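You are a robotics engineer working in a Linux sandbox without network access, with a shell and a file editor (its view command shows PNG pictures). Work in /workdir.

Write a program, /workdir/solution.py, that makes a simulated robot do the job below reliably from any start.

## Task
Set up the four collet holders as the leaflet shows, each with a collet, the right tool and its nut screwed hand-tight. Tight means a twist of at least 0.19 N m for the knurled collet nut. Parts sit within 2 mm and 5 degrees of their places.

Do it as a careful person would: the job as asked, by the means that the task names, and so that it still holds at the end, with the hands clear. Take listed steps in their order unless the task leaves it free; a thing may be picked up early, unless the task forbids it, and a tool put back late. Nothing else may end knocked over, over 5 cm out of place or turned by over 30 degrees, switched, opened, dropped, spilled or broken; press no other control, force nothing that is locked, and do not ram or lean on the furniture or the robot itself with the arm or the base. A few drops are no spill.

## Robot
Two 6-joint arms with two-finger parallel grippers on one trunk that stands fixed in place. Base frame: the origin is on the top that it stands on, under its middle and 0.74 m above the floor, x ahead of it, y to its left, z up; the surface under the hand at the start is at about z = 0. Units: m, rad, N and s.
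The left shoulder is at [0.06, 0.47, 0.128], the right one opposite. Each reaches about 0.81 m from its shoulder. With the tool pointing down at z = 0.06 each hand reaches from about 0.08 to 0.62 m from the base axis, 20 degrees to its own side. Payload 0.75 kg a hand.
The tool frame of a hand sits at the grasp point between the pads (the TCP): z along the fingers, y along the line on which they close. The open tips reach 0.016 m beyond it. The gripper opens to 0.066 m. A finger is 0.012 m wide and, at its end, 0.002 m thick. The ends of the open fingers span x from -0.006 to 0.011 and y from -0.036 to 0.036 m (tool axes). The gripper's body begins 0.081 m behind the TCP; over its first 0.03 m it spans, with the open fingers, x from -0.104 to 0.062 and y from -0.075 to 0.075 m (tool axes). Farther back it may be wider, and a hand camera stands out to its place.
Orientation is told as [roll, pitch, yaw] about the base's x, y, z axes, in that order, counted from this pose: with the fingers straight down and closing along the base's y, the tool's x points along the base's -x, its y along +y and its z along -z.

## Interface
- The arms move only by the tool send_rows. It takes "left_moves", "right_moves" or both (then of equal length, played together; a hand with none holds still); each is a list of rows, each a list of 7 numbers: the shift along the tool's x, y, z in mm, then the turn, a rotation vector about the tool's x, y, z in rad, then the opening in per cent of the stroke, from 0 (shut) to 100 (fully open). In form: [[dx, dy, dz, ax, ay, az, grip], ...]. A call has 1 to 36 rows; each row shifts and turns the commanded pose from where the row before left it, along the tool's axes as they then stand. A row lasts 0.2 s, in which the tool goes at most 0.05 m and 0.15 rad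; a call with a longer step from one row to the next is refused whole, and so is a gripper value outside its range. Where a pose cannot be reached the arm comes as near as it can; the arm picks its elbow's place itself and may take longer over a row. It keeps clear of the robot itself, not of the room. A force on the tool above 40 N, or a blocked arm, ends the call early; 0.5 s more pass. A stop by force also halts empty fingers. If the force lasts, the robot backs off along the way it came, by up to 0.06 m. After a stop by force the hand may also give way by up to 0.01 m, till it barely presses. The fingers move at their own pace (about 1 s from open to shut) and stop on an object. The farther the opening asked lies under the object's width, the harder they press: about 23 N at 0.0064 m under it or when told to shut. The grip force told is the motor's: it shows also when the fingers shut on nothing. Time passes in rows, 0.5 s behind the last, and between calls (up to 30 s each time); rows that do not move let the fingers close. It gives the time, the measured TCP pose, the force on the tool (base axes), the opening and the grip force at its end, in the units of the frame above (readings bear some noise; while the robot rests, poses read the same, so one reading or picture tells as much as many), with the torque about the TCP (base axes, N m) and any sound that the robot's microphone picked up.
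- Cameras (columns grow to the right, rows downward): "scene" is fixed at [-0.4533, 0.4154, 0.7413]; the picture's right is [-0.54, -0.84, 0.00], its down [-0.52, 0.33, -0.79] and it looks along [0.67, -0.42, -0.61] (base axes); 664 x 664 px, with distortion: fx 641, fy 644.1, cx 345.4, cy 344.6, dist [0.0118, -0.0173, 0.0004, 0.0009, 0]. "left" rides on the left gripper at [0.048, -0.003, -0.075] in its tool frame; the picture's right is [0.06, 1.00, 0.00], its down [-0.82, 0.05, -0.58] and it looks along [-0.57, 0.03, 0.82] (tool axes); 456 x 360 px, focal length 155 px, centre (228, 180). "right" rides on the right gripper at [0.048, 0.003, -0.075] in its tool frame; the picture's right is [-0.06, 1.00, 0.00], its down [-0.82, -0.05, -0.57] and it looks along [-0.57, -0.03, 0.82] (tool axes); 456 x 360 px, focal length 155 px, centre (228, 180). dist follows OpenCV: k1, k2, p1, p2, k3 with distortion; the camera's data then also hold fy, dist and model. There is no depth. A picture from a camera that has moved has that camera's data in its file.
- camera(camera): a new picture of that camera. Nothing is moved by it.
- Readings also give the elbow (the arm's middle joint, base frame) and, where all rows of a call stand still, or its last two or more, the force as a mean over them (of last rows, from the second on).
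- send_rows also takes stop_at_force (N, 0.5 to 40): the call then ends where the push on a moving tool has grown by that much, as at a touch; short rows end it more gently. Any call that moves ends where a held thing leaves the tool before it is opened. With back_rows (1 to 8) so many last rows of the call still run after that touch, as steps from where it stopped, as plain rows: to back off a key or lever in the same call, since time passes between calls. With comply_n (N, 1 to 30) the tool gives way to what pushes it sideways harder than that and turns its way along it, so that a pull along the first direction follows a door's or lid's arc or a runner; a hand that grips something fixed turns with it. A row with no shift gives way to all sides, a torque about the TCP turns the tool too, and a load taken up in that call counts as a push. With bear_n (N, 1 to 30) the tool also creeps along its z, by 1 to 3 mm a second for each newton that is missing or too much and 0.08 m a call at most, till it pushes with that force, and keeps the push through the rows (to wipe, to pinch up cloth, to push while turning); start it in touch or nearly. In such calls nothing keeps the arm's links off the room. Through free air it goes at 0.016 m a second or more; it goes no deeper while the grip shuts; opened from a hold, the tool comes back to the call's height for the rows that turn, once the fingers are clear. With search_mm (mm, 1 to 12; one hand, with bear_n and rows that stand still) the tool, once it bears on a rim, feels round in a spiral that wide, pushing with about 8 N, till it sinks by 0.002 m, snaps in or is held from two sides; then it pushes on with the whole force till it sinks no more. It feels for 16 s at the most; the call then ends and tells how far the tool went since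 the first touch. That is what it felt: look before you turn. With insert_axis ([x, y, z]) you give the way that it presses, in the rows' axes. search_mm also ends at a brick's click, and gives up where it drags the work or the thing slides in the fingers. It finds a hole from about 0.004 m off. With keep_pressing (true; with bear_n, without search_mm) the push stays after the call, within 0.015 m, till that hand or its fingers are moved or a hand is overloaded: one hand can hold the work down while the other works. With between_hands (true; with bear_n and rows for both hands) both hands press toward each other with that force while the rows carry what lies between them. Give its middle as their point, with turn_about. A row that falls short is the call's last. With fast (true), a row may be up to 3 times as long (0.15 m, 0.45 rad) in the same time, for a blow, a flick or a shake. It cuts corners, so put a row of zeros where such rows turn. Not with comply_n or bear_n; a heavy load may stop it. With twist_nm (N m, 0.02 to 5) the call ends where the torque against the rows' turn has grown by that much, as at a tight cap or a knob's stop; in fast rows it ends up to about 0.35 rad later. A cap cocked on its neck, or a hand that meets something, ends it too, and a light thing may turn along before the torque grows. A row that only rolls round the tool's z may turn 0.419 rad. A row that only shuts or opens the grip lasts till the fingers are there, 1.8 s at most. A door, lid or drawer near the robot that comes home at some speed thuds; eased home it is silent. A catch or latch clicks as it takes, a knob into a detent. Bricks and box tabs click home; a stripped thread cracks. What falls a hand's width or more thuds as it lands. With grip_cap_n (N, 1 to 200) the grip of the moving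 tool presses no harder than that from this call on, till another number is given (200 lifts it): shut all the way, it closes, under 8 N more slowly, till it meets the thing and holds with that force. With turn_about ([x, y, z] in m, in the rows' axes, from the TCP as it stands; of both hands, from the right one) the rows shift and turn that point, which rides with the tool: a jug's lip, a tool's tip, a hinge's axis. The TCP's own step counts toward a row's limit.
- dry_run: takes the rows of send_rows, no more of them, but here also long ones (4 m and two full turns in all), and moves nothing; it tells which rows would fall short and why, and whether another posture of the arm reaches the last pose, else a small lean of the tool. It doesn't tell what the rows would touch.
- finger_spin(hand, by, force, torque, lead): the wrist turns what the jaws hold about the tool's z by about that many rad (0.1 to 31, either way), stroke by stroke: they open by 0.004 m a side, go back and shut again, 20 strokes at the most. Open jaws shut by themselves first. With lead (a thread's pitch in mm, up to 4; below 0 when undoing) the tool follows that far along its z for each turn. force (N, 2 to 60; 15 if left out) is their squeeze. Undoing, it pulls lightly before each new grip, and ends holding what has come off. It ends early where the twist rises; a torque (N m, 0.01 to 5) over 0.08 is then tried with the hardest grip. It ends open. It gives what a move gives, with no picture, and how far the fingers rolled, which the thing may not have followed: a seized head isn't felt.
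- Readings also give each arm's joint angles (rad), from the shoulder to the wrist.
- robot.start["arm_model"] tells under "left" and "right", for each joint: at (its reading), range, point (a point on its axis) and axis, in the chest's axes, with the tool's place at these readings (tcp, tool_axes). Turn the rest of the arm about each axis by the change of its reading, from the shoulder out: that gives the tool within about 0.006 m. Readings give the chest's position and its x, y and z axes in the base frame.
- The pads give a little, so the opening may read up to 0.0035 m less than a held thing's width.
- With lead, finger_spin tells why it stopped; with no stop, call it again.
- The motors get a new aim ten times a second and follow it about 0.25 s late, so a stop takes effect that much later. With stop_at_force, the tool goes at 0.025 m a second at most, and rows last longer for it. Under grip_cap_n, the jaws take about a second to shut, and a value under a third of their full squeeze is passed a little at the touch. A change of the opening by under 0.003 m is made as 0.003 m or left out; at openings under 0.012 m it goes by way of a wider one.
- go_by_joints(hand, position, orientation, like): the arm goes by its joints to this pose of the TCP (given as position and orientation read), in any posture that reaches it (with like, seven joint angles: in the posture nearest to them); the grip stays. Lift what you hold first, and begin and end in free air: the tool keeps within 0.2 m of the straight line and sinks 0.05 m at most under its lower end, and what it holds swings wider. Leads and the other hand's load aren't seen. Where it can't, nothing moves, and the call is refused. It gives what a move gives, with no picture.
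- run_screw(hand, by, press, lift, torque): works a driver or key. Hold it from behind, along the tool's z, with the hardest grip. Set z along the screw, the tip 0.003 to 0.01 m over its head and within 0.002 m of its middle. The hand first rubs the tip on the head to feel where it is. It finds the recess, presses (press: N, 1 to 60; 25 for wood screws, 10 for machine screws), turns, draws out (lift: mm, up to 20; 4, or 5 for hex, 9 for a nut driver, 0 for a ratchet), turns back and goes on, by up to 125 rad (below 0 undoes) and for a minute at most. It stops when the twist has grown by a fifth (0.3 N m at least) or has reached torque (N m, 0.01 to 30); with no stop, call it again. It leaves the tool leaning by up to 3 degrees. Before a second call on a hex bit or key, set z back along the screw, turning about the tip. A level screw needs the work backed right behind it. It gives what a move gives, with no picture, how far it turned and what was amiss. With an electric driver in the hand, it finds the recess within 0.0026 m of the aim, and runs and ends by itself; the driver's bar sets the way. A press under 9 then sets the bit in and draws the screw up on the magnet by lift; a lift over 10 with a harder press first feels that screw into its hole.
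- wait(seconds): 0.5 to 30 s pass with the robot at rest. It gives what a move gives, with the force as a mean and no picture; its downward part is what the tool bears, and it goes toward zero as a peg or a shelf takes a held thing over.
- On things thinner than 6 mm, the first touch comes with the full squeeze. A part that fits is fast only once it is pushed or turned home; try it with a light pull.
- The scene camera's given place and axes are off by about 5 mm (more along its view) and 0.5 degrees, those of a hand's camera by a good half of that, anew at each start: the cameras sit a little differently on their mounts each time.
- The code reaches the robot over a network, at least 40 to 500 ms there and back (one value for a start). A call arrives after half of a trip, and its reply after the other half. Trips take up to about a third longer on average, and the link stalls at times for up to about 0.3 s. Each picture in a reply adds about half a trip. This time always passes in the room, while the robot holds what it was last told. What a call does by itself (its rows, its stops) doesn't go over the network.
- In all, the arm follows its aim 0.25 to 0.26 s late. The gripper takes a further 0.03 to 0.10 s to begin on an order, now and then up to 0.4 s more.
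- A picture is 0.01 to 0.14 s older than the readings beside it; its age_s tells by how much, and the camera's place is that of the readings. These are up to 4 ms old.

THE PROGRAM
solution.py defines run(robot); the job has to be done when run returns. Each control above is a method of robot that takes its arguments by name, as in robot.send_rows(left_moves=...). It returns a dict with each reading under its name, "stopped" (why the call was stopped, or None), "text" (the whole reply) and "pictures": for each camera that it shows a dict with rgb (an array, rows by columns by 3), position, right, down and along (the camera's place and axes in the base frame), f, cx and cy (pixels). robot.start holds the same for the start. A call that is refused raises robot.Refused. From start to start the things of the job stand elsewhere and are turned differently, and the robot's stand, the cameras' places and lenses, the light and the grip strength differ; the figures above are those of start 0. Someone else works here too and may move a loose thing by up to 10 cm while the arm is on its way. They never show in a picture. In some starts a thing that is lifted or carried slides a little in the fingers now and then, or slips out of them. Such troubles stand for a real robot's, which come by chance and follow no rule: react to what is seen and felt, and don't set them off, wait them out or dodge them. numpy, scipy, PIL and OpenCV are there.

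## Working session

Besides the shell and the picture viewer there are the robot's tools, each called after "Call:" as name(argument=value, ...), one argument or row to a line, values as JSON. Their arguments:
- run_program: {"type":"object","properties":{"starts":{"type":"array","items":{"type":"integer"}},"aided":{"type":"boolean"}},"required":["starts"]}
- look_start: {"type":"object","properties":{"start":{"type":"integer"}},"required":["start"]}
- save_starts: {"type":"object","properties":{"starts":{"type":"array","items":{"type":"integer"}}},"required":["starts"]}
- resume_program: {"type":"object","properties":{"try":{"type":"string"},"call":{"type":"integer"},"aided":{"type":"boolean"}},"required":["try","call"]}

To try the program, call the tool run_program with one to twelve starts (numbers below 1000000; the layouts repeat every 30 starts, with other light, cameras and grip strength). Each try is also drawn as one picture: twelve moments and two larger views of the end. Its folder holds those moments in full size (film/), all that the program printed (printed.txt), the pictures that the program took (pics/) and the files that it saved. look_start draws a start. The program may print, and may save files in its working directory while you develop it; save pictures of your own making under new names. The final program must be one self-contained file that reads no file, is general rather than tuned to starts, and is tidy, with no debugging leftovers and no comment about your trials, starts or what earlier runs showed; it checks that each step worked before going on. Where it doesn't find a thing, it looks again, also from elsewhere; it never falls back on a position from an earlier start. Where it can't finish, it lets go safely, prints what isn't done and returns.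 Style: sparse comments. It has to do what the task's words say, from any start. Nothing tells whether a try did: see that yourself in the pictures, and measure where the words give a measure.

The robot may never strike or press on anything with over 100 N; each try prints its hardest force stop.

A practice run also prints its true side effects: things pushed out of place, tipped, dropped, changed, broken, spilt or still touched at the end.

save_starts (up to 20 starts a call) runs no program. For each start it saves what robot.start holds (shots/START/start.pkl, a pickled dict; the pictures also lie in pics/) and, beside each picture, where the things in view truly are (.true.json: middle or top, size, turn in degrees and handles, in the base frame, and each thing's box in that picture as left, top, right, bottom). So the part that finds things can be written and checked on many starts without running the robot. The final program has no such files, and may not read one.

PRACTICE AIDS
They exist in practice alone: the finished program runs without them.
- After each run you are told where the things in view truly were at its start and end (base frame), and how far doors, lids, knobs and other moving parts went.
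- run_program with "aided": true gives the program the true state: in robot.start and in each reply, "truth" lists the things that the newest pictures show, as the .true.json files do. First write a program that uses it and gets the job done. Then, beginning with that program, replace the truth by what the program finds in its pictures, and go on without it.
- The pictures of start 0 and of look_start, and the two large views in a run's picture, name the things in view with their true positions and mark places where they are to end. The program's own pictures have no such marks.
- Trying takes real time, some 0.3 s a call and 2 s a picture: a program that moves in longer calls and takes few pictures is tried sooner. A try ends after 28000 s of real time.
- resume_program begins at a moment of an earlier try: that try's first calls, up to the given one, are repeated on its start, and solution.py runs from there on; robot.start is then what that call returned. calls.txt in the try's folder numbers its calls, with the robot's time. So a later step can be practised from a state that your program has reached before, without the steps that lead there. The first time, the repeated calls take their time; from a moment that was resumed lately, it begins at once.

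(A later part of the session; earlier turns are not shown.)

View /workdir/v/g2.png

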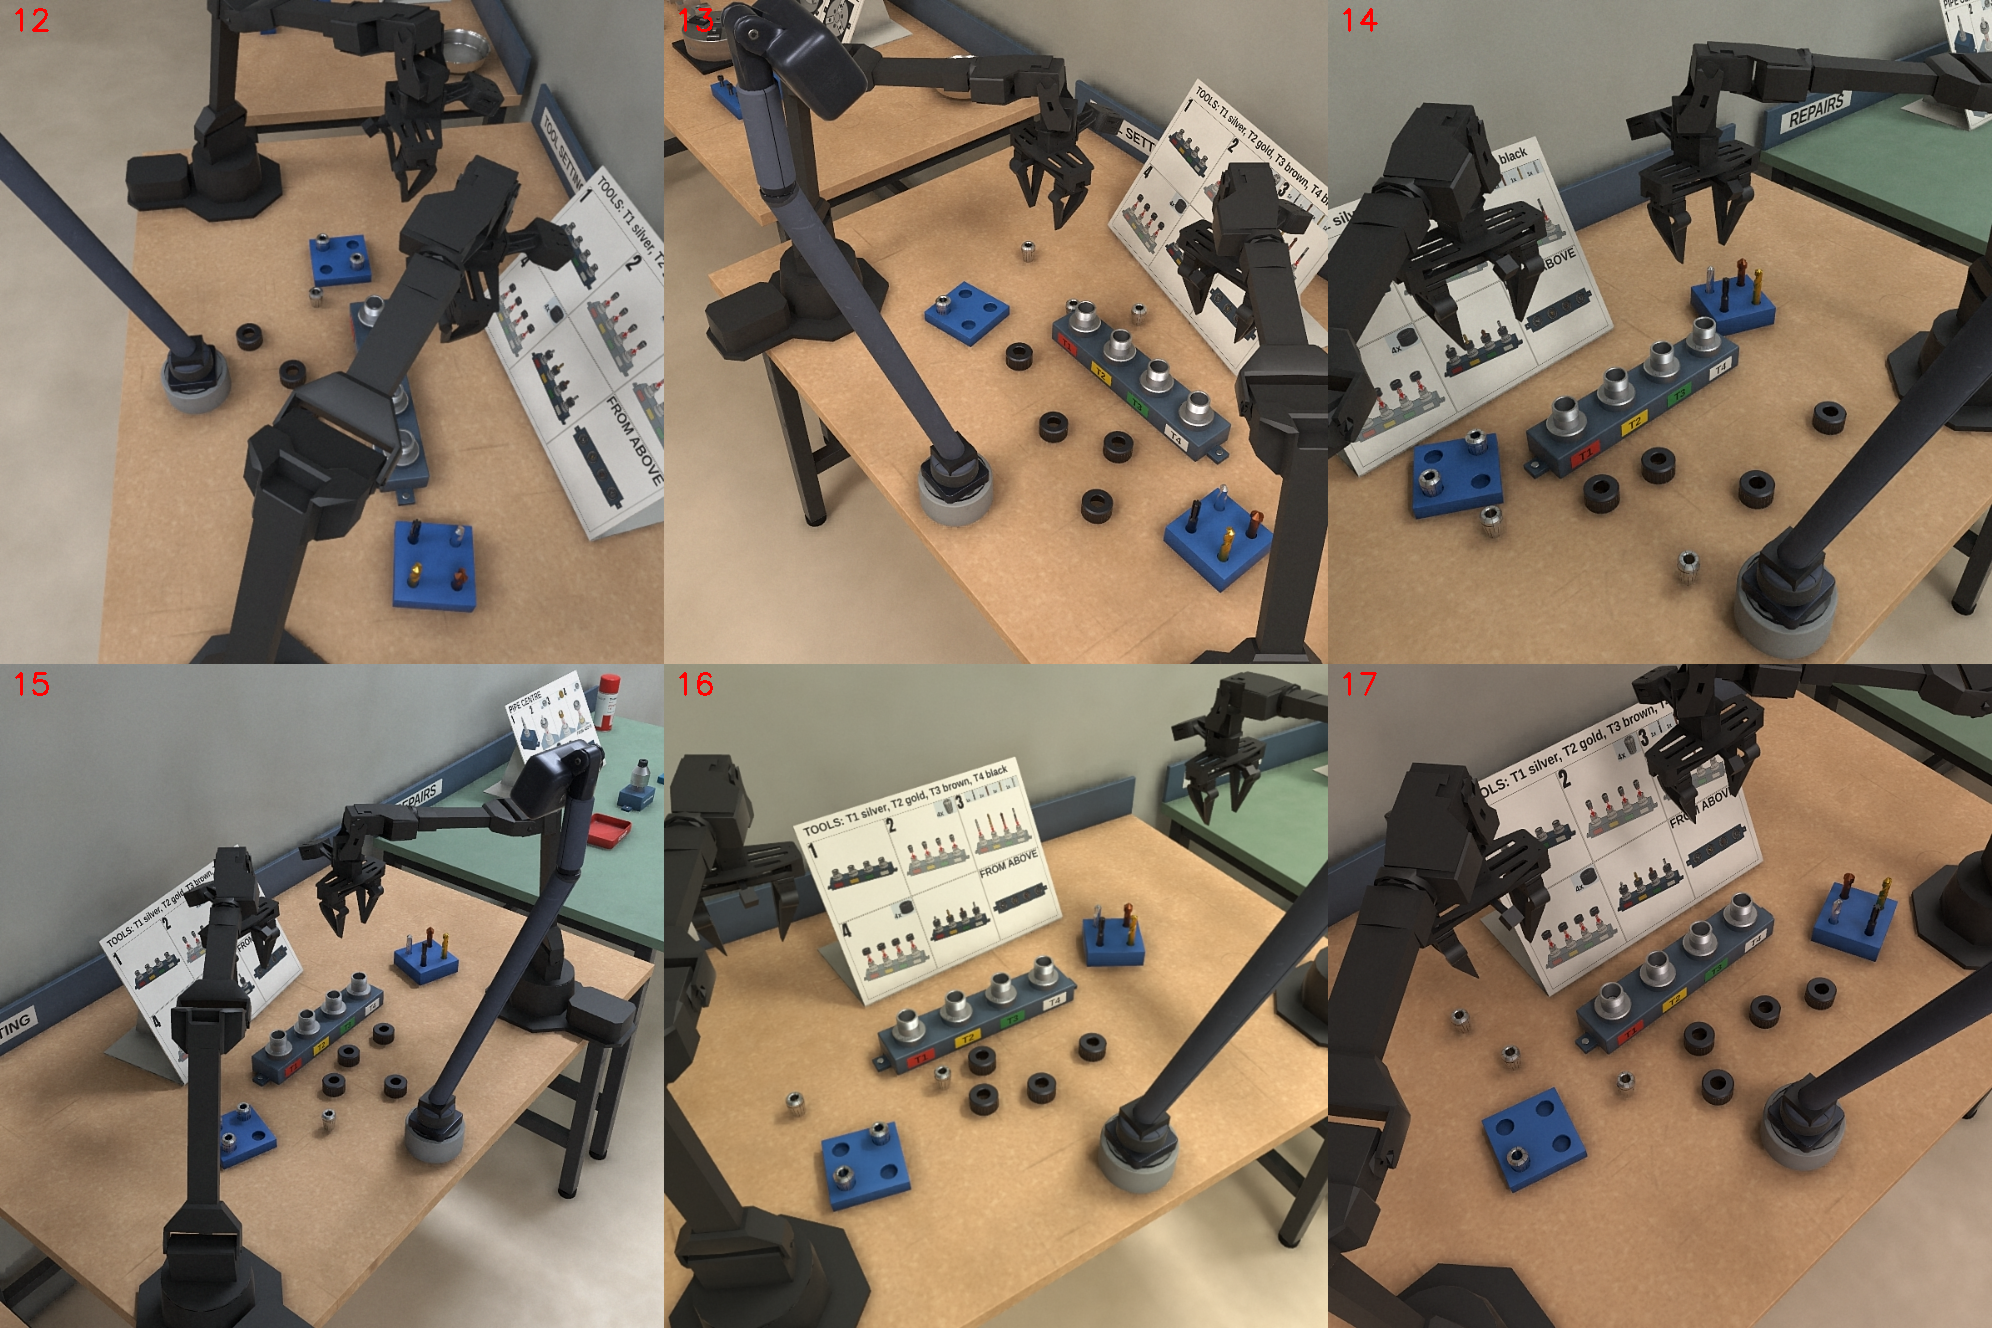

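View /workdir/v/g3.png

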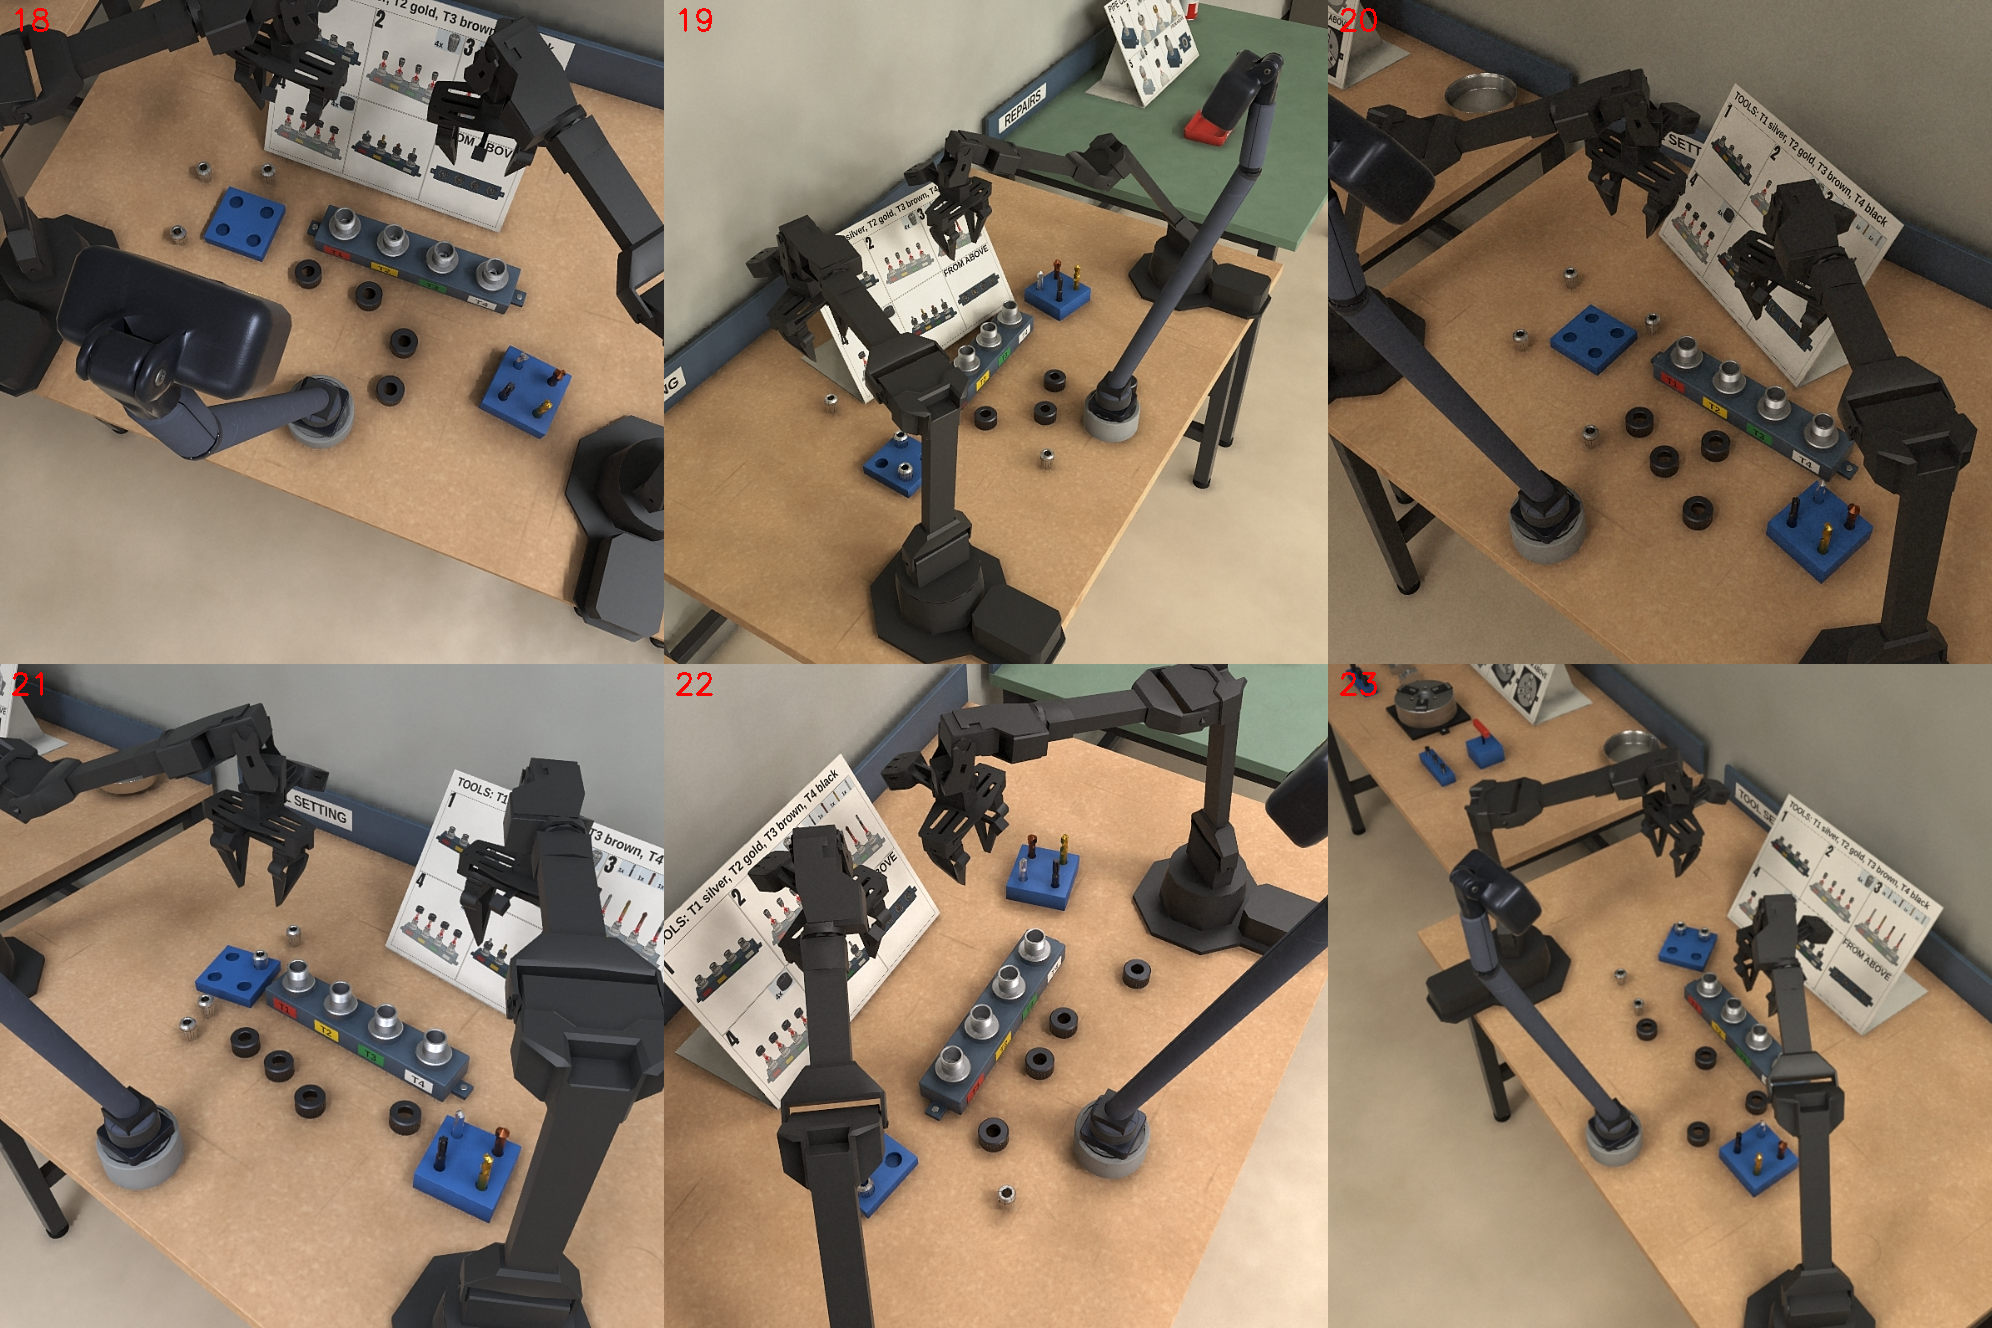

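View /workdir/v/g4.png

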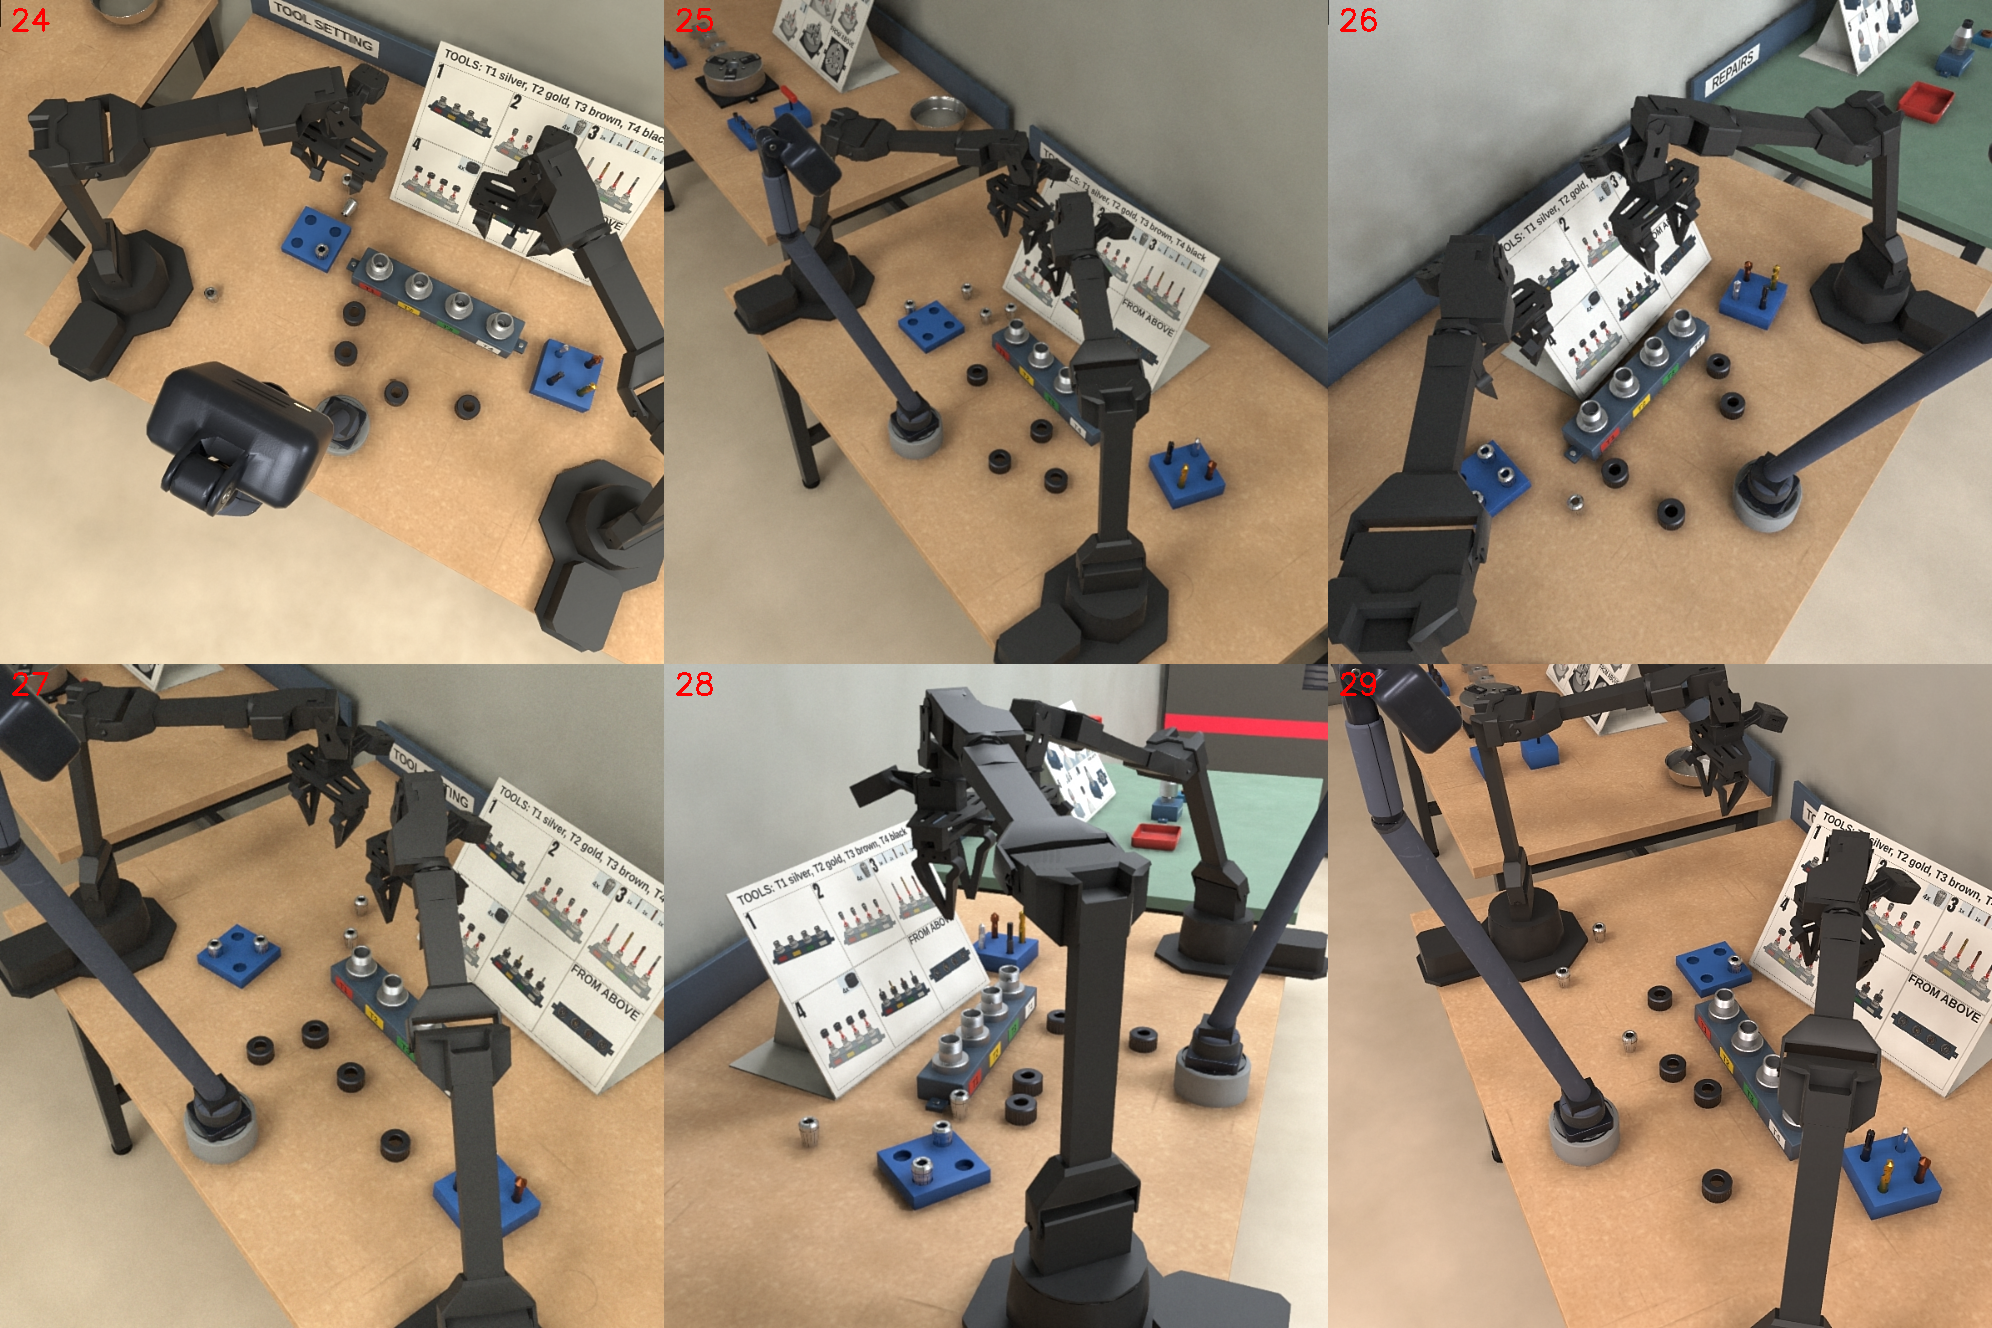

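```bash
cd /workdir; mkdir -p dev; cat > dev/base.py <<'EOF'
import numpy as np, pickle, time
from scipy.spatial.transform import Rotation as Rot
DOWN = np.diag([-1., 1., -1.])
def rot(rpy): return Rot.from_euler('xyz', rpy).as_matrix() @ DOWN
LOG = []
class Arm:
    def __init__(s, robot, side):
        s.r, s.side = robot, side
        s.last = robot.start
        s.p, s.R = s.read(); s.g = min(100, s.last[side+'_gripper_width']/0.066*100)
    def read(s):
        return np.array(s.last[s.side+'_position']), rot(s.last[s.side+'_orientation'])
    def rows(s, p, R, g, step=0.04, turn=0.13):
        dr = Rot.from_matrix(s.R.T @ R).as_rotvec()
        n = max(1, int(np.ceil(max(np.linalg.norm(p-s.p)/step, np.linalg.norm(dr)/turn))))
        out = []; Rk = s.R
        for k in range(n):
            out.append([*map(float, Rk.T @ (p-s.p)/n*1000), *map(float, dr/n), float(g)])
            Rk = Rk @ Rot.from_rotvec(dr/n).as_matrix()
        return out
    def go(s, p=None, R=None, g=None, step=0.04, hold=0, tag='', **kw):
        p = s.p if p is None else np.array(p, float); R = s.R if R is None else R; g = s.g if g is None else g
        rows = s.rows(p, R, g, step) + [[0,0,0,0,0,0,float(g)]]*hold
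        s.last = s.r.send_rows(**{s.side+'_moves': rows}, **kw)
        s.p, s.R, s.g = p, R, g
        s.note(tag)
        return s.last
    def note(s, tag=''):
        q, Q = s.read(); l = s.last
        print(tag, s.side, 't', l['time_s'], 'cmd', s.p.round(4), 'err mm', ((q-s.p)*1000).round(1), 'deg', np.degrees(Rot.from_matrix(Q@s.R.T).as_rotvec()).round(2), 'F', l[s.side+'_ft_force'], 'T', l[s.side+'_wrist_torque'], 'w', l[s.side+'_gripper_width'], l[s.side+'_grasp_force'], l['stopped'], list(l.get('pictures', {})))
        LOG.append(dict(tag=tag, side=s.side, cmd=(s.p, s.R), r=l))
    def look(s, tag='', cam=None):
        r = s.r.camera(camera=cam or s.side)
        LOG.append(dict(tag=tag, side=s.side, cmd=(s.p, s.R), r=r, last=s.last))
        return r
def dump(): pickle.dump(LOG, open('log.pkl', 'wb'))
EOF
cat dev/base.py > solution.py; cat >> solution.py <<'EOF'
def run(robot):
    L, R = Arm(robot, 'left'), Arm(robot, 'right')
    t=time.time()
    r = L.go([0.28, 0.15, 0.22], rot([0,0,0]))
    print(time.time()-t, r['text'], r.keys())
    t=time.time()
    r = L.look()
    print(time.time()-t, r['text'], r.keys())
    L.go(hold=3)
    L.go([0.28, 0.10, 0.16]); L.look()
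    L.go([0.28, 0.10, 0.12]); L.look()
    L.go([0.28, 0.102, 0.12])
    L.go([0.28, 0.104, 0.12])
    L.go([0.28, 0.106, 0.12])
    L.go([0.28, 0.108, 0.12])
    L.go([0.282, 0.108, 0.12])
    L.go([0.284, 0.108, 0.12])
    L.go([0.286, 0.108, 0.12])
    L.go([0.286, 0.108, 0.122])
    L.go([0.286, 0.108, 0.124])
    L.go([0.286, 0.108, 0.126])
    L.go([0.28, 0.03, 0.12]); L.look()
    L.go(g=0,hold=2); L.look()
    L.go(g=30,hold=2); L.look()
    L.go([0.22, 0.03, 0.12], rot([0,-0.5,0]),g=100); L.look()
    r = robot.dry_run(left_moves=L.rows(np.array([0.28,-0.2,0.1]), rot([0,0,0]), 100))
    print(r['text'], r.keys())
    r = robot.dry_run(left_moves=L.rows(np.array([0.08,0.05,0.012]), rot([0,0,0]), 100))
    print(r['text'], r.keys())
    dump()
EOF
```

```text
(no output)
```

Call:
run_program(
  starts=[0],
  aided=true,
)

```text
start 0: the program ran to its end; ended at 28 s after 27 calls; force stops 0; side effects: none; picture: runs/003_start0/film.png
truly, at the start (base frame, m): collet middle [0.176, 0.364, 0.027], turned -101.0 degrees; spot drill middle [0.307, -0.229, 0.043], turned -71.0 degrees; collet middle [0.121, 0.234, 0.017], turned -143.0 degrees; twist drill middle [0.274, -0.297, 0.05], turned -31.0 degrees; collet middle [0.364, 0.3, 0.017], turned -99.0 degrees; countersink middle [0.325, -0.28, 0.044], turned 9.0 degrees; collet middle [0.219, 0.301, 0.027], turned -50.0 degrees; reamer middle [0.256, -0.246, 0.048], turned 49.0 degrees; knurled collet nut middle [0.202, 0.113, 0.012], turned 52.0 degrees; knurled collet nut middle [0.12, 0.163, 0.012], turned 42.0 degrees; knurled collet nut middle [0.192, -0.033, 0.012], turned -76.0 degrees; knurled collet nut middle [0.093, -0.075, 0.012], turned -138.0 degrees; collet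 block middle [0.197, 0.333, 0.01], turned -101.0 degrees; tool block middle [0.29, -0.263, 0.016], turned -71.0 degrees; leaflet middle [0.536, 0.043, 0.133], turned -78.0 degrees
truly, at the end (base frame, m): collet middle [0.176, 0.364, 0.027], turned -101.0 degrees; spot drill middle [0.307, -0.229, 0.043], turned -71.0 degrees; collet middle [0.121, 0.234, 0.017], turned -143.0 degrees; twist drill middle [0.274, -0.297, 0.05], turned -31.0 degrees; collet middle [0.364, 0.3, 0.017], turned -99.0 degrees; countersink middle [0.325, -0.28, 0.044], turned 9.0 degrees; collet middle [0.219, 0.301, 0.027], turned -50.0 degrees; reamer middle [0.256, -0.246, 0.048], turned 49.0 degrees; knurled collet nut middle [0.202, 0.113, 0.012], turned 52.0 degrees; knurled collet nut middle [0.12, 0.163, 0.012], turned 42.0 degrees; knurled collet nut middle [0.192, -0.033, 0.012], turned -76.0 degrees; knurled collet nut middle [0.093, -0.075, 0.012], turned -138.0 degrees; tool block middle [0.29, -0.263, 0.016], turned -71.0 degrees; collet block middle [0.197, 0.333, 0.01], turned -101.0 degrees; leaflet middle [0.536, 0.043, 0.133], turned -78.0 degrees
[0.28 0.1  0.12] err mm [ 1.7 -0.3  2.9] deg [-0.   -0.4  -0.06] F [0.7, -1.6, 3.4] T [0.14, 0.18, 0.01] w 0.066 0.1 None []
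 left t 8.8 cmd [0.28  0.102 0.12 ] err mm [ 1.4 -1.1  0.3] deg [ 0.23 -0.29 -0.11] F [1.7, -2.9, 3.3] T [0.15, 0.17, 0.01] w 0.066 0.0 None []
 left t 9.9 cmd [0.28  0.104 0.12 ] err mm [ 0.4 -1.6 -1.6] deg [ 0.4  -0.11 -0.11] F [3.2, -5.6, 1.1] T [0.08, 0.17, 0.04] w 0.066 0.1 None []
 left t 10.9 cmd [0.28  0.106 0.12 ] err mm [ 0.  -1.6 -4.2] deg [ 0.69 -0.   -0.11] F [4.8, -6.1, 1.4] T [0.13, 0.18, 0.02] w 0.066 0.1 None []
 left t 12.0 cmd [0.28  0.108 0.12 ] err mm [ 0.3 -1.8 -5.8] deg [ 0.92  0.23 -0.12] F [5.0, -9.2, 1.0] T [0.15, 0.22, 0.04] w 0.066 0.1 None []
 left t 13.0 cmd [0.282 0.108 0.12 ] err mm [-0.2 -0.5 -6.1] deg [ 0.97  0.23 -0.12] F [2.9, -5.1, -0.9] T [0.05, 0.1, 0.0] w 0.066 0.0 None []
 left t 14.1 cmd [0.284 0.108 0.12 ] err mm [-0.9  0.3 -6.1] deg [ 0.92  0.23 -0.12] F [0.4, -0.8, -1.9] T [-0.08, 0.01, 0.02] w 0.066 0.0 None []
 left t 15.1 cmd [0.286 0.108 0.12 ] err mm [-1.3  1.4 -5.9] deg [ 0.92  0.23 -0.12] F [-2.0, 3.1, -3.9] T [-0.18, -0.05, 0.01] w 0.066 0.1 None []
 left t 16.2 cmd [0.286 0.108 0.122] err mm [-0.8  1.9 -7.6] deg [ 0.97  0.23 -0.12] F [-2.6, 4.1, -4.3] T [-0.24, -0.12, 0.03] w 0.066 0.0 None []
 left t 17.2 cmd [0.286 0.108 0.124] err mm [-0.8  1.7 -7.8] deg [ 1.09  0.17 -0.12] F [-1.5, 3.1, -4.5] T [-0.25, -0.1, 0.03] w 0.066 0.0 None []
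 left t 18.3 cmd [0.286 0.108 0.126] err mm [-0.7  1.8 -8.7] deg [ 1.09  0.29 -0.12] F [-2.2, 2.9, -4.3] T [-0.25, -0.1, 0.02] w 0.066 0.1 None []
 left t 19.5 cmd [0.28 0.03 0.12] err mm [-0.3  2.8 -2.8] deg [ 0.52 -0.06 -0.29] F [-4.2, 9.5, -2.4] T [-0.16, -0.05, -0.01] w 0.066 0.1 None []
 left t 22.3 cmd [0.28 0.03 0.12] err mm [ 0.   1.9 -2.7] deg [ 0.52 -0.17 -0.17] F [-2.3, 6.2, -0.5] T [-0.14, -0.03, -0.02] w 0.0 16.2 None []
 left t 24.7 cmd [0.28 0.03 0.12] err mm [ 0.1  1.8 -2.7] deg [ 0.52 -0.17 -0.17] F [-4.1, 6.6, -1.8] T [-0.14, -0.01, 0.02] w 0.0201 0.0 None []
 left t 26.8 cmd [0.22 0.03 0.12] err mm [ -0.7  -0.7 -11. ] deg [ 1.76 -0.01  0.16] F [0.9, -12.5, -1.1] T [0.19, 0.11, 0.17] w 0.066 0.0 None []
left hand would fall short: row 4, 5, 6 (row 4: the arm is stretched; short by 0.034 m and 0.07 rad; no clear posture reaches the last pose from here) dict_keys(['stopped', 'text', 'left hand would fall short', 'truth', 'pictures'])
every row is in reach dict_keys(['stopped', 'text', 'every row is in reach', 'truth', 'pictures'])
```

```bash
cd /workdir; ls runs/003_start0 runs/003_start0/pics; head -c 4500 runs/003_start0/printed.txt; cat runs/003_start0/calls.txt | cut -c1-200 | head; python3 -c "
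import cv2,glob,numpy as np
f=sorted(glob.glob('runs/003_start0/pics/*left.png'))
print(f)
ims=[cv2.imread(x) for x in f]
while len(ims)%4: ims.append(ims[0]*0)
cv2.imwrite('v/a.png',np.vstack([np.hstack(ims[i:i+4]) for i in range(0,len(ims),4)]))
"
```

```text
runs/003_start0:
calls.txt
film
film.png
log.pkl
pics
printed.txt
solution.py

runs/003_start0/pics:
000_left.json
000_left.png
000_right.json
000_right.png
000_scene.json
000_scene.png
002_left.json
002_left.png
006_left.json
006_left.png
008_left.json
008_left.png
022_left.json
022_left.png
025_left.json
025_left.png
027_left.json
027_left.png
029_left.json
029_left.png
 left t 2.2 cmd [0.28 0.15 0.22] err mm [-1.5  1.8 -2.3] deg [ 0.57  0.11 -0.12] F [-4.1, 6.8, -4.1] T [-0.23, -0.1, 0.01] w 0.066 0.1 None []
1.5532629489898682 time_s: 2.2
left_position: [0.2785, 0.1518, 0.2177]
left_orientation: [0.01, 0.002, -0.002]
left_ft_force: [-4.1, 6.8, -4.1]
left_wrist_torque: [-0.23, -0.1, 0.01]
left_gripper_width: 0.066
left_grasp_force: 0.1
left_joint angles: [0.97, 0.096, 0.0, 1.487, -0.003, 1.569, 0.969]
left_elbow: [0.1101, 0.3972, 0.4211]
right_position: [0.3956, -0.4705, 0.2036]
right_orientation: [-0.002, 0.014, 0.002]
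right_ft_force: [2.8, -0.5, 1.0]
right_wrist_torque: [0.07, 0.2, 0.0]
right_gripper_width: 0.066
right_grasp_force: 0.1
right_joint angles: [0.0, -0.066, 0.0, 1.731, -0.002, 1.492, -0.003]
right_elbow: [0.1, -0.47, 0.431]
left joints allow a turn about the tool's z of: [4.014, -2.094]
chest position: [0.0001, 0.0001, 0.1279]
chest axes: [[1.0, 0.0, 0.0], [0.0, 1.0, 0.0], [0.0, 0.0, 1.0]] dict_keys(['stopped', 'text', 'time_s', 'left_position', 'left_orientation', 'left_ft_force', 'left_wrist_torque', 'left_gripper_width', 'left_grasp_force', 'left_joint angles', 'left_elbow', 'right_position', 'right_orientation', 'right_ft_force', 'right_wrist_torque', 'right_gripper_width', 'right_grasp_force', 'right_joint angles', 'right_elbow', "left joints allow a turn about the tool's z of", 'chest position', 'chest axes', 'truth', 'pictures'])
1.0940885543823242 taken dict_keys(['stopped', 'text', 'taken', 'truth', 'pictures'])
 left t 4.4 cmd [0.28 0.15 0.22] err mm [-0.9  1.2 -1.6] deg [ 0.52  0.11 -0.12] F [-4.8, 6.4, -3.7] T [-0.2, -0.12, -0.05] w 0.066 0.1 None []
 left t 5.6 cmd [0.28 0.1  0.16] err mm [-1.   3.5 -1.4] deg [ 0.8   0.11 -0.23] F [-4.6, 7.6, -2.5] T [0.11, 0.19, 0.0] w 0.066 0.0 None []
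 left t 7.4 cmd [0.28 0.1  0.12] err mm [ 1.7 -0.3  2.9] deg [-0.   -0.4  -0.06] F [0.7, -1.6, 3.4] T [0.14, 0.18, 0.01] w 0.066 0.1 None []
 left t 8.8 cmd [0.28  0.102 0.12 ] err mm [ 1.4 -1.1  0.3] deg [ 0.23 -0.29 -0.11] F [1.7, -2.9, 3.3] T [0.15, 0.17, 0.01] w 0.066 0.0 None []
 left t 9.9 cmd [0.28  0.104 0.12 ] err mm [ 0.4 -1.6 -1.6] deg [ 0.4  -0.11 -0.11] F [3.2, -5.6, 1.1] T [0.08, 0.17, 0.04] w 0.066 0.1 None []
 left t 10.9 cmd [0.28  0.106 0.12 ] err mm [ 0.  -1.6 -4.2] deg [ 0.69 -0.   -0.11] F [4.8, -6.1, 1.4] T [0.13, 0.18, 0.02] w 0.066 0.1 None []
 left t 12.0 cmd [0.28  0.108 0.12 ] err mm [ 0.3 -1.8 -5.8] deg [ 0.92  0.23 -0.12] F [5.0, -9.2, 1.0] T [0.15, 0.22, 0.04] w 0.066 0.1 None []
 left t 13.0 cmd [0.282 0.108 0.12 ] err mm [-0.2 -0.5 -6.1] deg [ 0.97  0.23 -0.12] F [2.9, -5.1, -0.9] T [0.05, 0.1, 0.0] w 0.066 0.0 None []
 left t 14.1 cmd [0.284 0.108 0.12 ] err mm [-0.9  0.3 -6.1] deg [ 0.92  0.23 -0.12] F [0.4, -0.8, -1.9] T [-0.08, 0.01, 0.02] w 0.066 0.0 None []
 left t 15.1 cmd [0.286 0.108 0.12 ] err mm [-1.3  1.4 -5.9] deg [ 0.92  0.23 -0.12] F [-2.0, 3.1, -3.9] T [-0.18, -0.05, 0.01] w 0.066 0.1 None []
 left t 16.2 cmd [0.286 0.108 0.122] err mm [-0.8  1.9 -7.6] deg [ 0.97  0.23 -0.12] F [-2.6, 4.1, -4.3] T [-0.24, -0.12, 0.03] w 0.066 0.0 None []
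 left t 17.2 cmd [0.286 0.108 0.124] err mm [-0.8  1.7 -7.8] deg [ 1.09  0.17 -0.12] F [-1.5, 3.1, -4.5] T [-0.25, -0.1, 0.03] w 0.066 0.0 None []
 left t 18.3 cmd [0.286 0.108 0.126] err mm [-0.7  1.8 -8.7] deg [ 1.09  0.29 -0.12] F [-2.2, 2.9, -4.3] T [-0.25, -0.1, 0.02] w 0.066 0.1 None []
 left t 19.5 cmd [0.28 0.03 0.12] err mm [-0.3  2.8 -2.8] deg [ 0.52 -0.06 -0.29] F [-4.2, 9.5, -2.4] T [-0.16, -0.05, -0.01] w 0.066 0.1 None []
 left t 22.3 cmd [0.28 0.03 0.12] err mm [ 0.   1.9 -2.7] deg [ 0.52 -0.17 -0.17] F [-2.3, 6.2, -0.5] T [-0.14, -0.03, -0.02] w 0.0 16.2 None []
 left t 24.7 cmd [0.28 0.03 0.12] err mm [ 0.1  1.8 -2.7] deg [ 0.52 -0.17 -0.17] F [-4.1, 6.6, -1.8] T [-0.14, -0.01, 0.02] w 0.0201 0.0 None []
 left t 26.8 cmd [0.22 0.03 0.12] err mm [ -0.7  -0.7 -11. ] deg [ 1.76 -0.01  0.16] F [0.9, -12.5, -1.1] T [0.19, 0.11, 0.17] w 0.066 0.0 None []
left hand would fall short: row 4, 5, 6 (row 4: the arm is stretched; short by 0.034 m and 0.07 rad; no clear posture reaches the last pose from here) dict_keys(['stopped', 'text', 'left hand would fall short', 'truth', 'pictures'])
every row is in reach dict_keys(['stopped', 'text', 'every row is in reach', 'truth', 'pictures'])
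1 2.2 s send_rows
2 2.6 s camera
3 4.4 s send_rows
4 5.6 s send_rows
5 5.9 s camera
6 7.4 s send_rows
7 7.7 s camera
8 8.8 s send_rows
9 9.9 s send_rows
10 10.9 s send_rows
['runs/003_start0/pics/000_left.png', 'runs/003_start0/pics/002_left.png', 'runs/003_start0/pics/006_left.png', 'runs/003_start0/pics/008_left.png', 'runs/003_start0/pics/022_left.png', 'runs/003_start0/pics/025_left.png', 'runs/003_start0/pics/027_left.png', 'runs/003_start0/pics/029_left.png']
```

View /workdir/v/a.png

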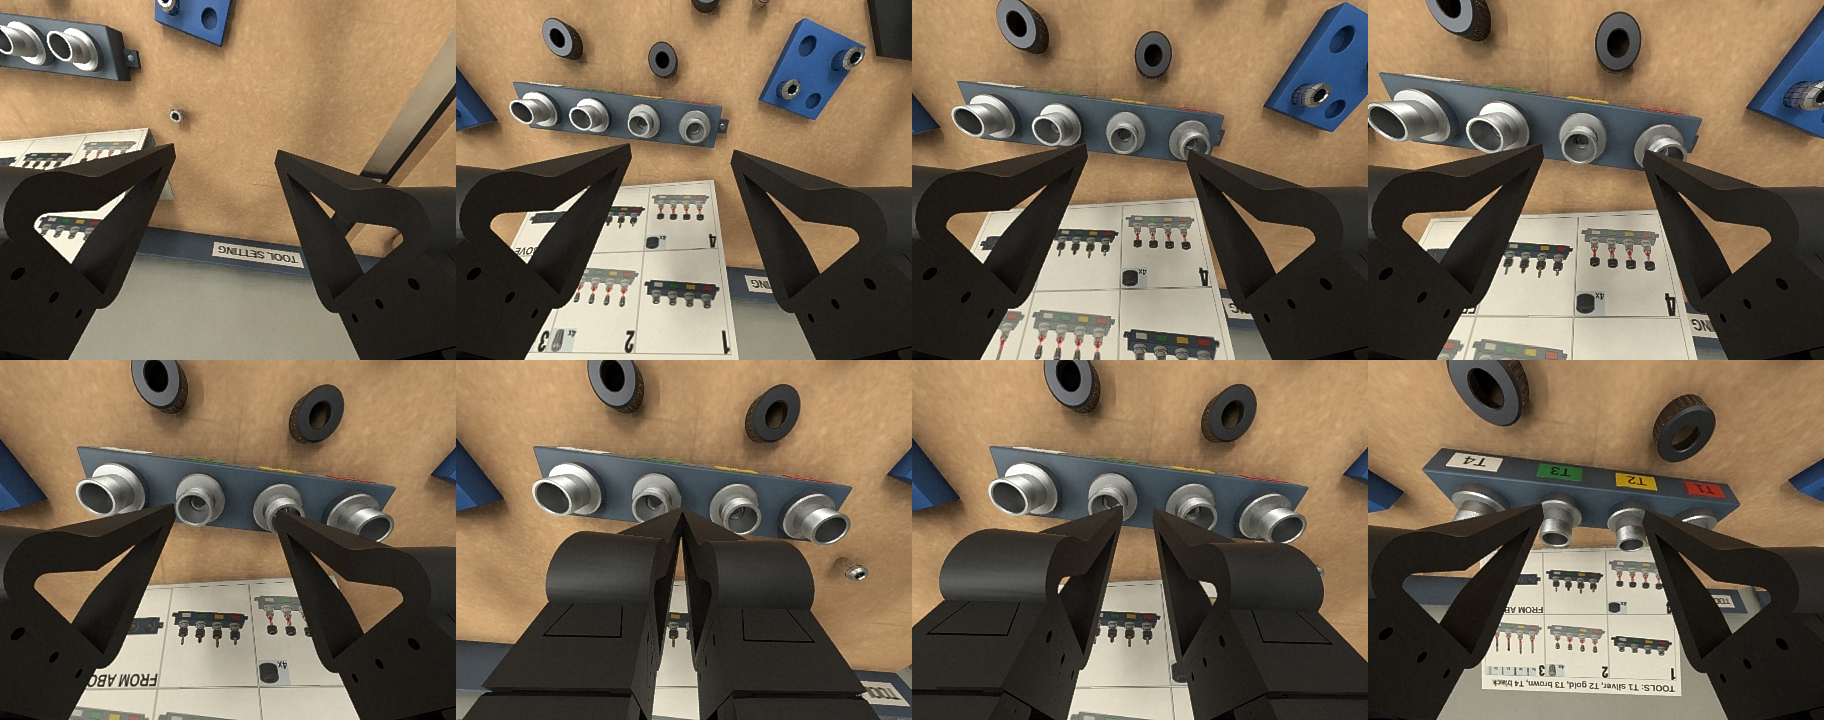

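```bash
cd /workdir; cat > dev/kin.py <<'EOF'
import numpy as np
from scipy.spatial.transform import Rotation as Rot
DOWN = np.diag([-1., 1., -1.])
def rot(rpy): return Rot.from_euler('xyz', rpy).as_matrix() @ DOWN
def expm(v): return Rot.from_rotvec(v).as_matrix()
def logm(R): return Rot.from_matrix(R).as_rotvec()
USE=[0,1,3,4,5,6]
class Kin:
    def __init__(s, start, side):
        m=start['arm_model'][side]; c=np.array(start['chest position'])
        s.at=np.array(m['at'])[USE]; s.pt=np.array(m['point'])[USE]+c; s.ax=np.array(m['axis'])[USE]; s.ax/=np.linalg.norm(s.ax,axis=1)[:,None]
        s.tcp=np.array(m['tcp'])+c; s.R=Rot.from_matrix(np.array(m['tool_axes']).T).as_matrix()
    def fk(s,q,full=False):
        R=np.eye(3);t=np.zeros(3);P=[];A=[]
        for i in range(6):
            P.append(R@s.pt[i]+t);A.append(R@s.ax[i])
            E=expm(s.ax[i]*(q[i]-s.at[i]))
            t=t+R@(s.pt[i]-E@s.pt[i]);R=R@E
        p=R@s.tcp+t
        if full:
            P=np.array(P);A=np.array(A)
            return p,R@s.R,np.vstack([np.cross(A,p-P).T,A.T]),P,A
        return p,R@s.R
    def ik(s,p,R,q):
        q=np.array(q,float)
        for _ in range(30):
            a,B,J,_,_=s.fk(q,True)
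            e=np.r_[p-a,logm(R@B.T)]
            if np.abs(e).max()<1e-7:break
            q+=np.linalg.solve(J.T@J+1e-6*np.eye(6),J.T@e)
        return q
EOF
cat > dev/an1.py <<'EOF'
import sys,pickle; sys.path.insert(0,'dev')
from kin import *
np.set_printoptions(suppress=True,linewidth=200,precision=1)
st=pickle.load(open('shots/0/start.pkl','rb'))
K=Kin(st,'left')
for e in pickle.load(open(sys.argv[1],'rb')):
    r=e['r']
    if 'left_position' not in r: continue
    q=np.array(r['left_joint angles'])[USE]
    p,R,J,_,_=K.fk(q,True)
    pm,Rm=np.array(r['left_position']),rot(r['left_orientation'])
    qm=K.ik(pm,Rm,q); qc=K.ik(*e['cmd'],q)
    tau=J.T@np.r_[r['left_ft_force'],r['left_wrist_torque']]
    print('fk',(p-pm)*1000,'cmd-q mrad',(qc-qm)*1000,'tau*10',tau*10, 'q', (qm*1000).round())
EOF
python3 dev/an1.py runs/003_start0/log.pkl
```

```text
fk [ 0.3  0.2 -0.2] cmd-q mrad [-2.6  1.5 -9.7  4.  -1.2 -0.7] tau*10 [-1.9  6.3 25.9 -0.4 13.3  0.1] q [ 971.   96. 1487.   -3. 1569.  968.]
fk [ 0.2  0.2 -0.8] cmd-q mrad [-1.9 -0.7 -4.4  3.5 -3.4  0.1] tau*10 [ 1.8  4.8 24.9  0.8 13.6 -0.5] q [ 970.   98. 1481.   -3. 1571.  968.]
fk [ 0.7  0.5 -0.3] cmd-q mrad [-0.4  2.4 -8.2  5.5 -7.2  2.8] tau*10 [ 0.2  9.9 31.1  1.2 19.6 -0. ] q [1035.  254. 1468.   -5. 1434. 1031.]
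fk [ 0.7 -0.3  0.1] cmd-q mrad [ 0.2  1.2  8.2  6.2 -5.8 -0.4] tau*10 [  0.9 -12.7 -12.6   1.2  -1.4   0.1] q [1034.  283. 1547.   -5. 1309. 1034.]
fk [0.  0.1 0.1] cmd-q mrad [-1.5 -5.6  9.4  6.6 -4.6 -1.2] tau*10 [  0.  -12.3 -16.8   0.7  -4.6   0.1] q [1033.  284. 1554.   -6. 1305. 1032.]
fk [ 0.2 -0.1  0. ] cmd-q mrad [-3.6 -9.7  8.8  5.5 -4.1 -3.1] tau*10 [  0.2  -3.8 -19.7   1.3 -11.3   0.4] q [1033.  283. 1563.   -5. 1302. 1032.]
fk [ 0.   0.5 -0.5] cmd-q mrad [ -4.8 -14.8   7.4   6.4  -2.8  -4.6] tau*10 [ -4.3  -4.9 -23.8  -1.  -13.3   0.2] q [1032.  282. 1572.   -6. 1298. 1031.]
fk [-0.4 -0.2 -0.4] cmd-q mrad [ -3.9 -20.9  10.7   5.   -5.5  -3.2] tau*10 [  1.6  -3.3 -30.3   2.  -18.5   0.4] q [1029.  283. 1577.   -4. 1298. 1027.]
fk [-0.4  0.1 -0.6] cmd-q mrad [ -3.6 -17.3   4.4   5.7  -3.6  -3.1] tau*10 [  0.8   3.9 -13.3   0.9 -10.8  -0. ] q [1024.  283. 1578.   -5. 1298. 1023.]
fk [-0.2  0.2  0.2] cmd-q mrad [ -3.8 -13.4  -1.4   5.2  -0.9  -3.2] tau*10 [ 0.1  7.3  2.2  0.7 -2.5  0.2] q [1020.  282. 1579.   -4. 1297. 1019.]
fk [-0.   0.2  0. ] cmd-q mrad [-3.2 -9.5 -6.5  5.3  0.3 -2.7] tau*10 [ 0.1 15.3 19.8  0.7  5.5  0.1] q [1016.  281. 1579.   -4. 1297. 1014.]
fk [0.3 0.  0.3] cmd-q mrad [ -1.9 -11.  -10.1   5.8   4.6  -1.4] tau*10 [-0.2 16.2 23.4  0.5  6.9  0.3] q [1015.  281. 1579.   -5. 1299. 1013.]
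fk [ 0.3  0.2 -0.1] cmd-q mrad [ -3.  -12.4  -8.8   7.8   3.5  -3.1] tau*10 [-1.9 16.9 19.9 -0.1  4.   0.3] q [1016.  281. 1573.   -7. 1306. 1015.]
fk [ 0.3 -0.  -0. ] cmd-q mrad [ -1.9 -13.7 -10.    6.    4.9  -1.4] tau*10 [ 1.2 16.  19.8  1.2  4.4  0.2] q [1015.  280. 1570.   -5. 1311. 1013.]
fk [-0.3  0.1 -0.7] cmd-q mrad [ -0.    2.6 -13.8   5.    3.6   4.2] tau*10 [-2.4 11.3 31.1 -0.7 19.  -0.1] q [1107.  493. 1235.   -4. 1421. 1102.]
fk [-0.1 -0.1  0. ] cmd-q mrad [-1.  -0.2 -8.8  6.8  2.3  1. ] tau*10 [-3.3  1.8 16.3 -1.1 11.7 -0.2] q [1108.  496. 1230.   -6. 1423. 1105.]
fk [-0.1 -0.3 -0.2] cmd-q mrad [-0.9 -0.7 -8.   6.8  2.   1. ] tau*10 [ 3.3  8.4 23.1  2.  14.1  0.2] q [1108.  497. 1229.   -6. 1423. 1105.]
fk [ 0.3 -0.  -0.6] cmd-q mrad [ -3.6 -31.7  10.9   2.9 -12.1  -1.8] tau*10 [ 14.3   4.7 -29.1  -0.2 -22.6   0.5] q [1429.  385. 1524. -531. 1237. 1602.]
```

```bash
cd /workdir; (cat dev/kin.py; cat dev/base.py) > solution.py; cat >> solution.py <<'EOF'
def run(robot):
    L, R = Arm(robot, 'left'), Arm(robot, 'right')
    K = Kin(robot.start, 'left')
    L.go([0.28, 0.12, 0.16], rot([0,0,0]))
    q0 = K.ik(L.p, L.R, np.array(L.last['left_joint angles'])[USE])
    for j in range(6):
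        seq = [4,8,12,16,20,24,28,32,28,24,20,16,12,8,4,0,-4,-8,-12,-16,-12,-8,-4,0]
        for d in seq:
            q = q0.copy(); q[j] += d/1000
            p, Q = K.fk(q)
            L.go(p, Q, tag='j%d'%j)
    for k in range(3):
        L.last = robot.wait(seconds=1); L.note('wait')
    for k in range(4):
        L.go(tag='still')
    dump()
EOF
```

```text
(no output)
```

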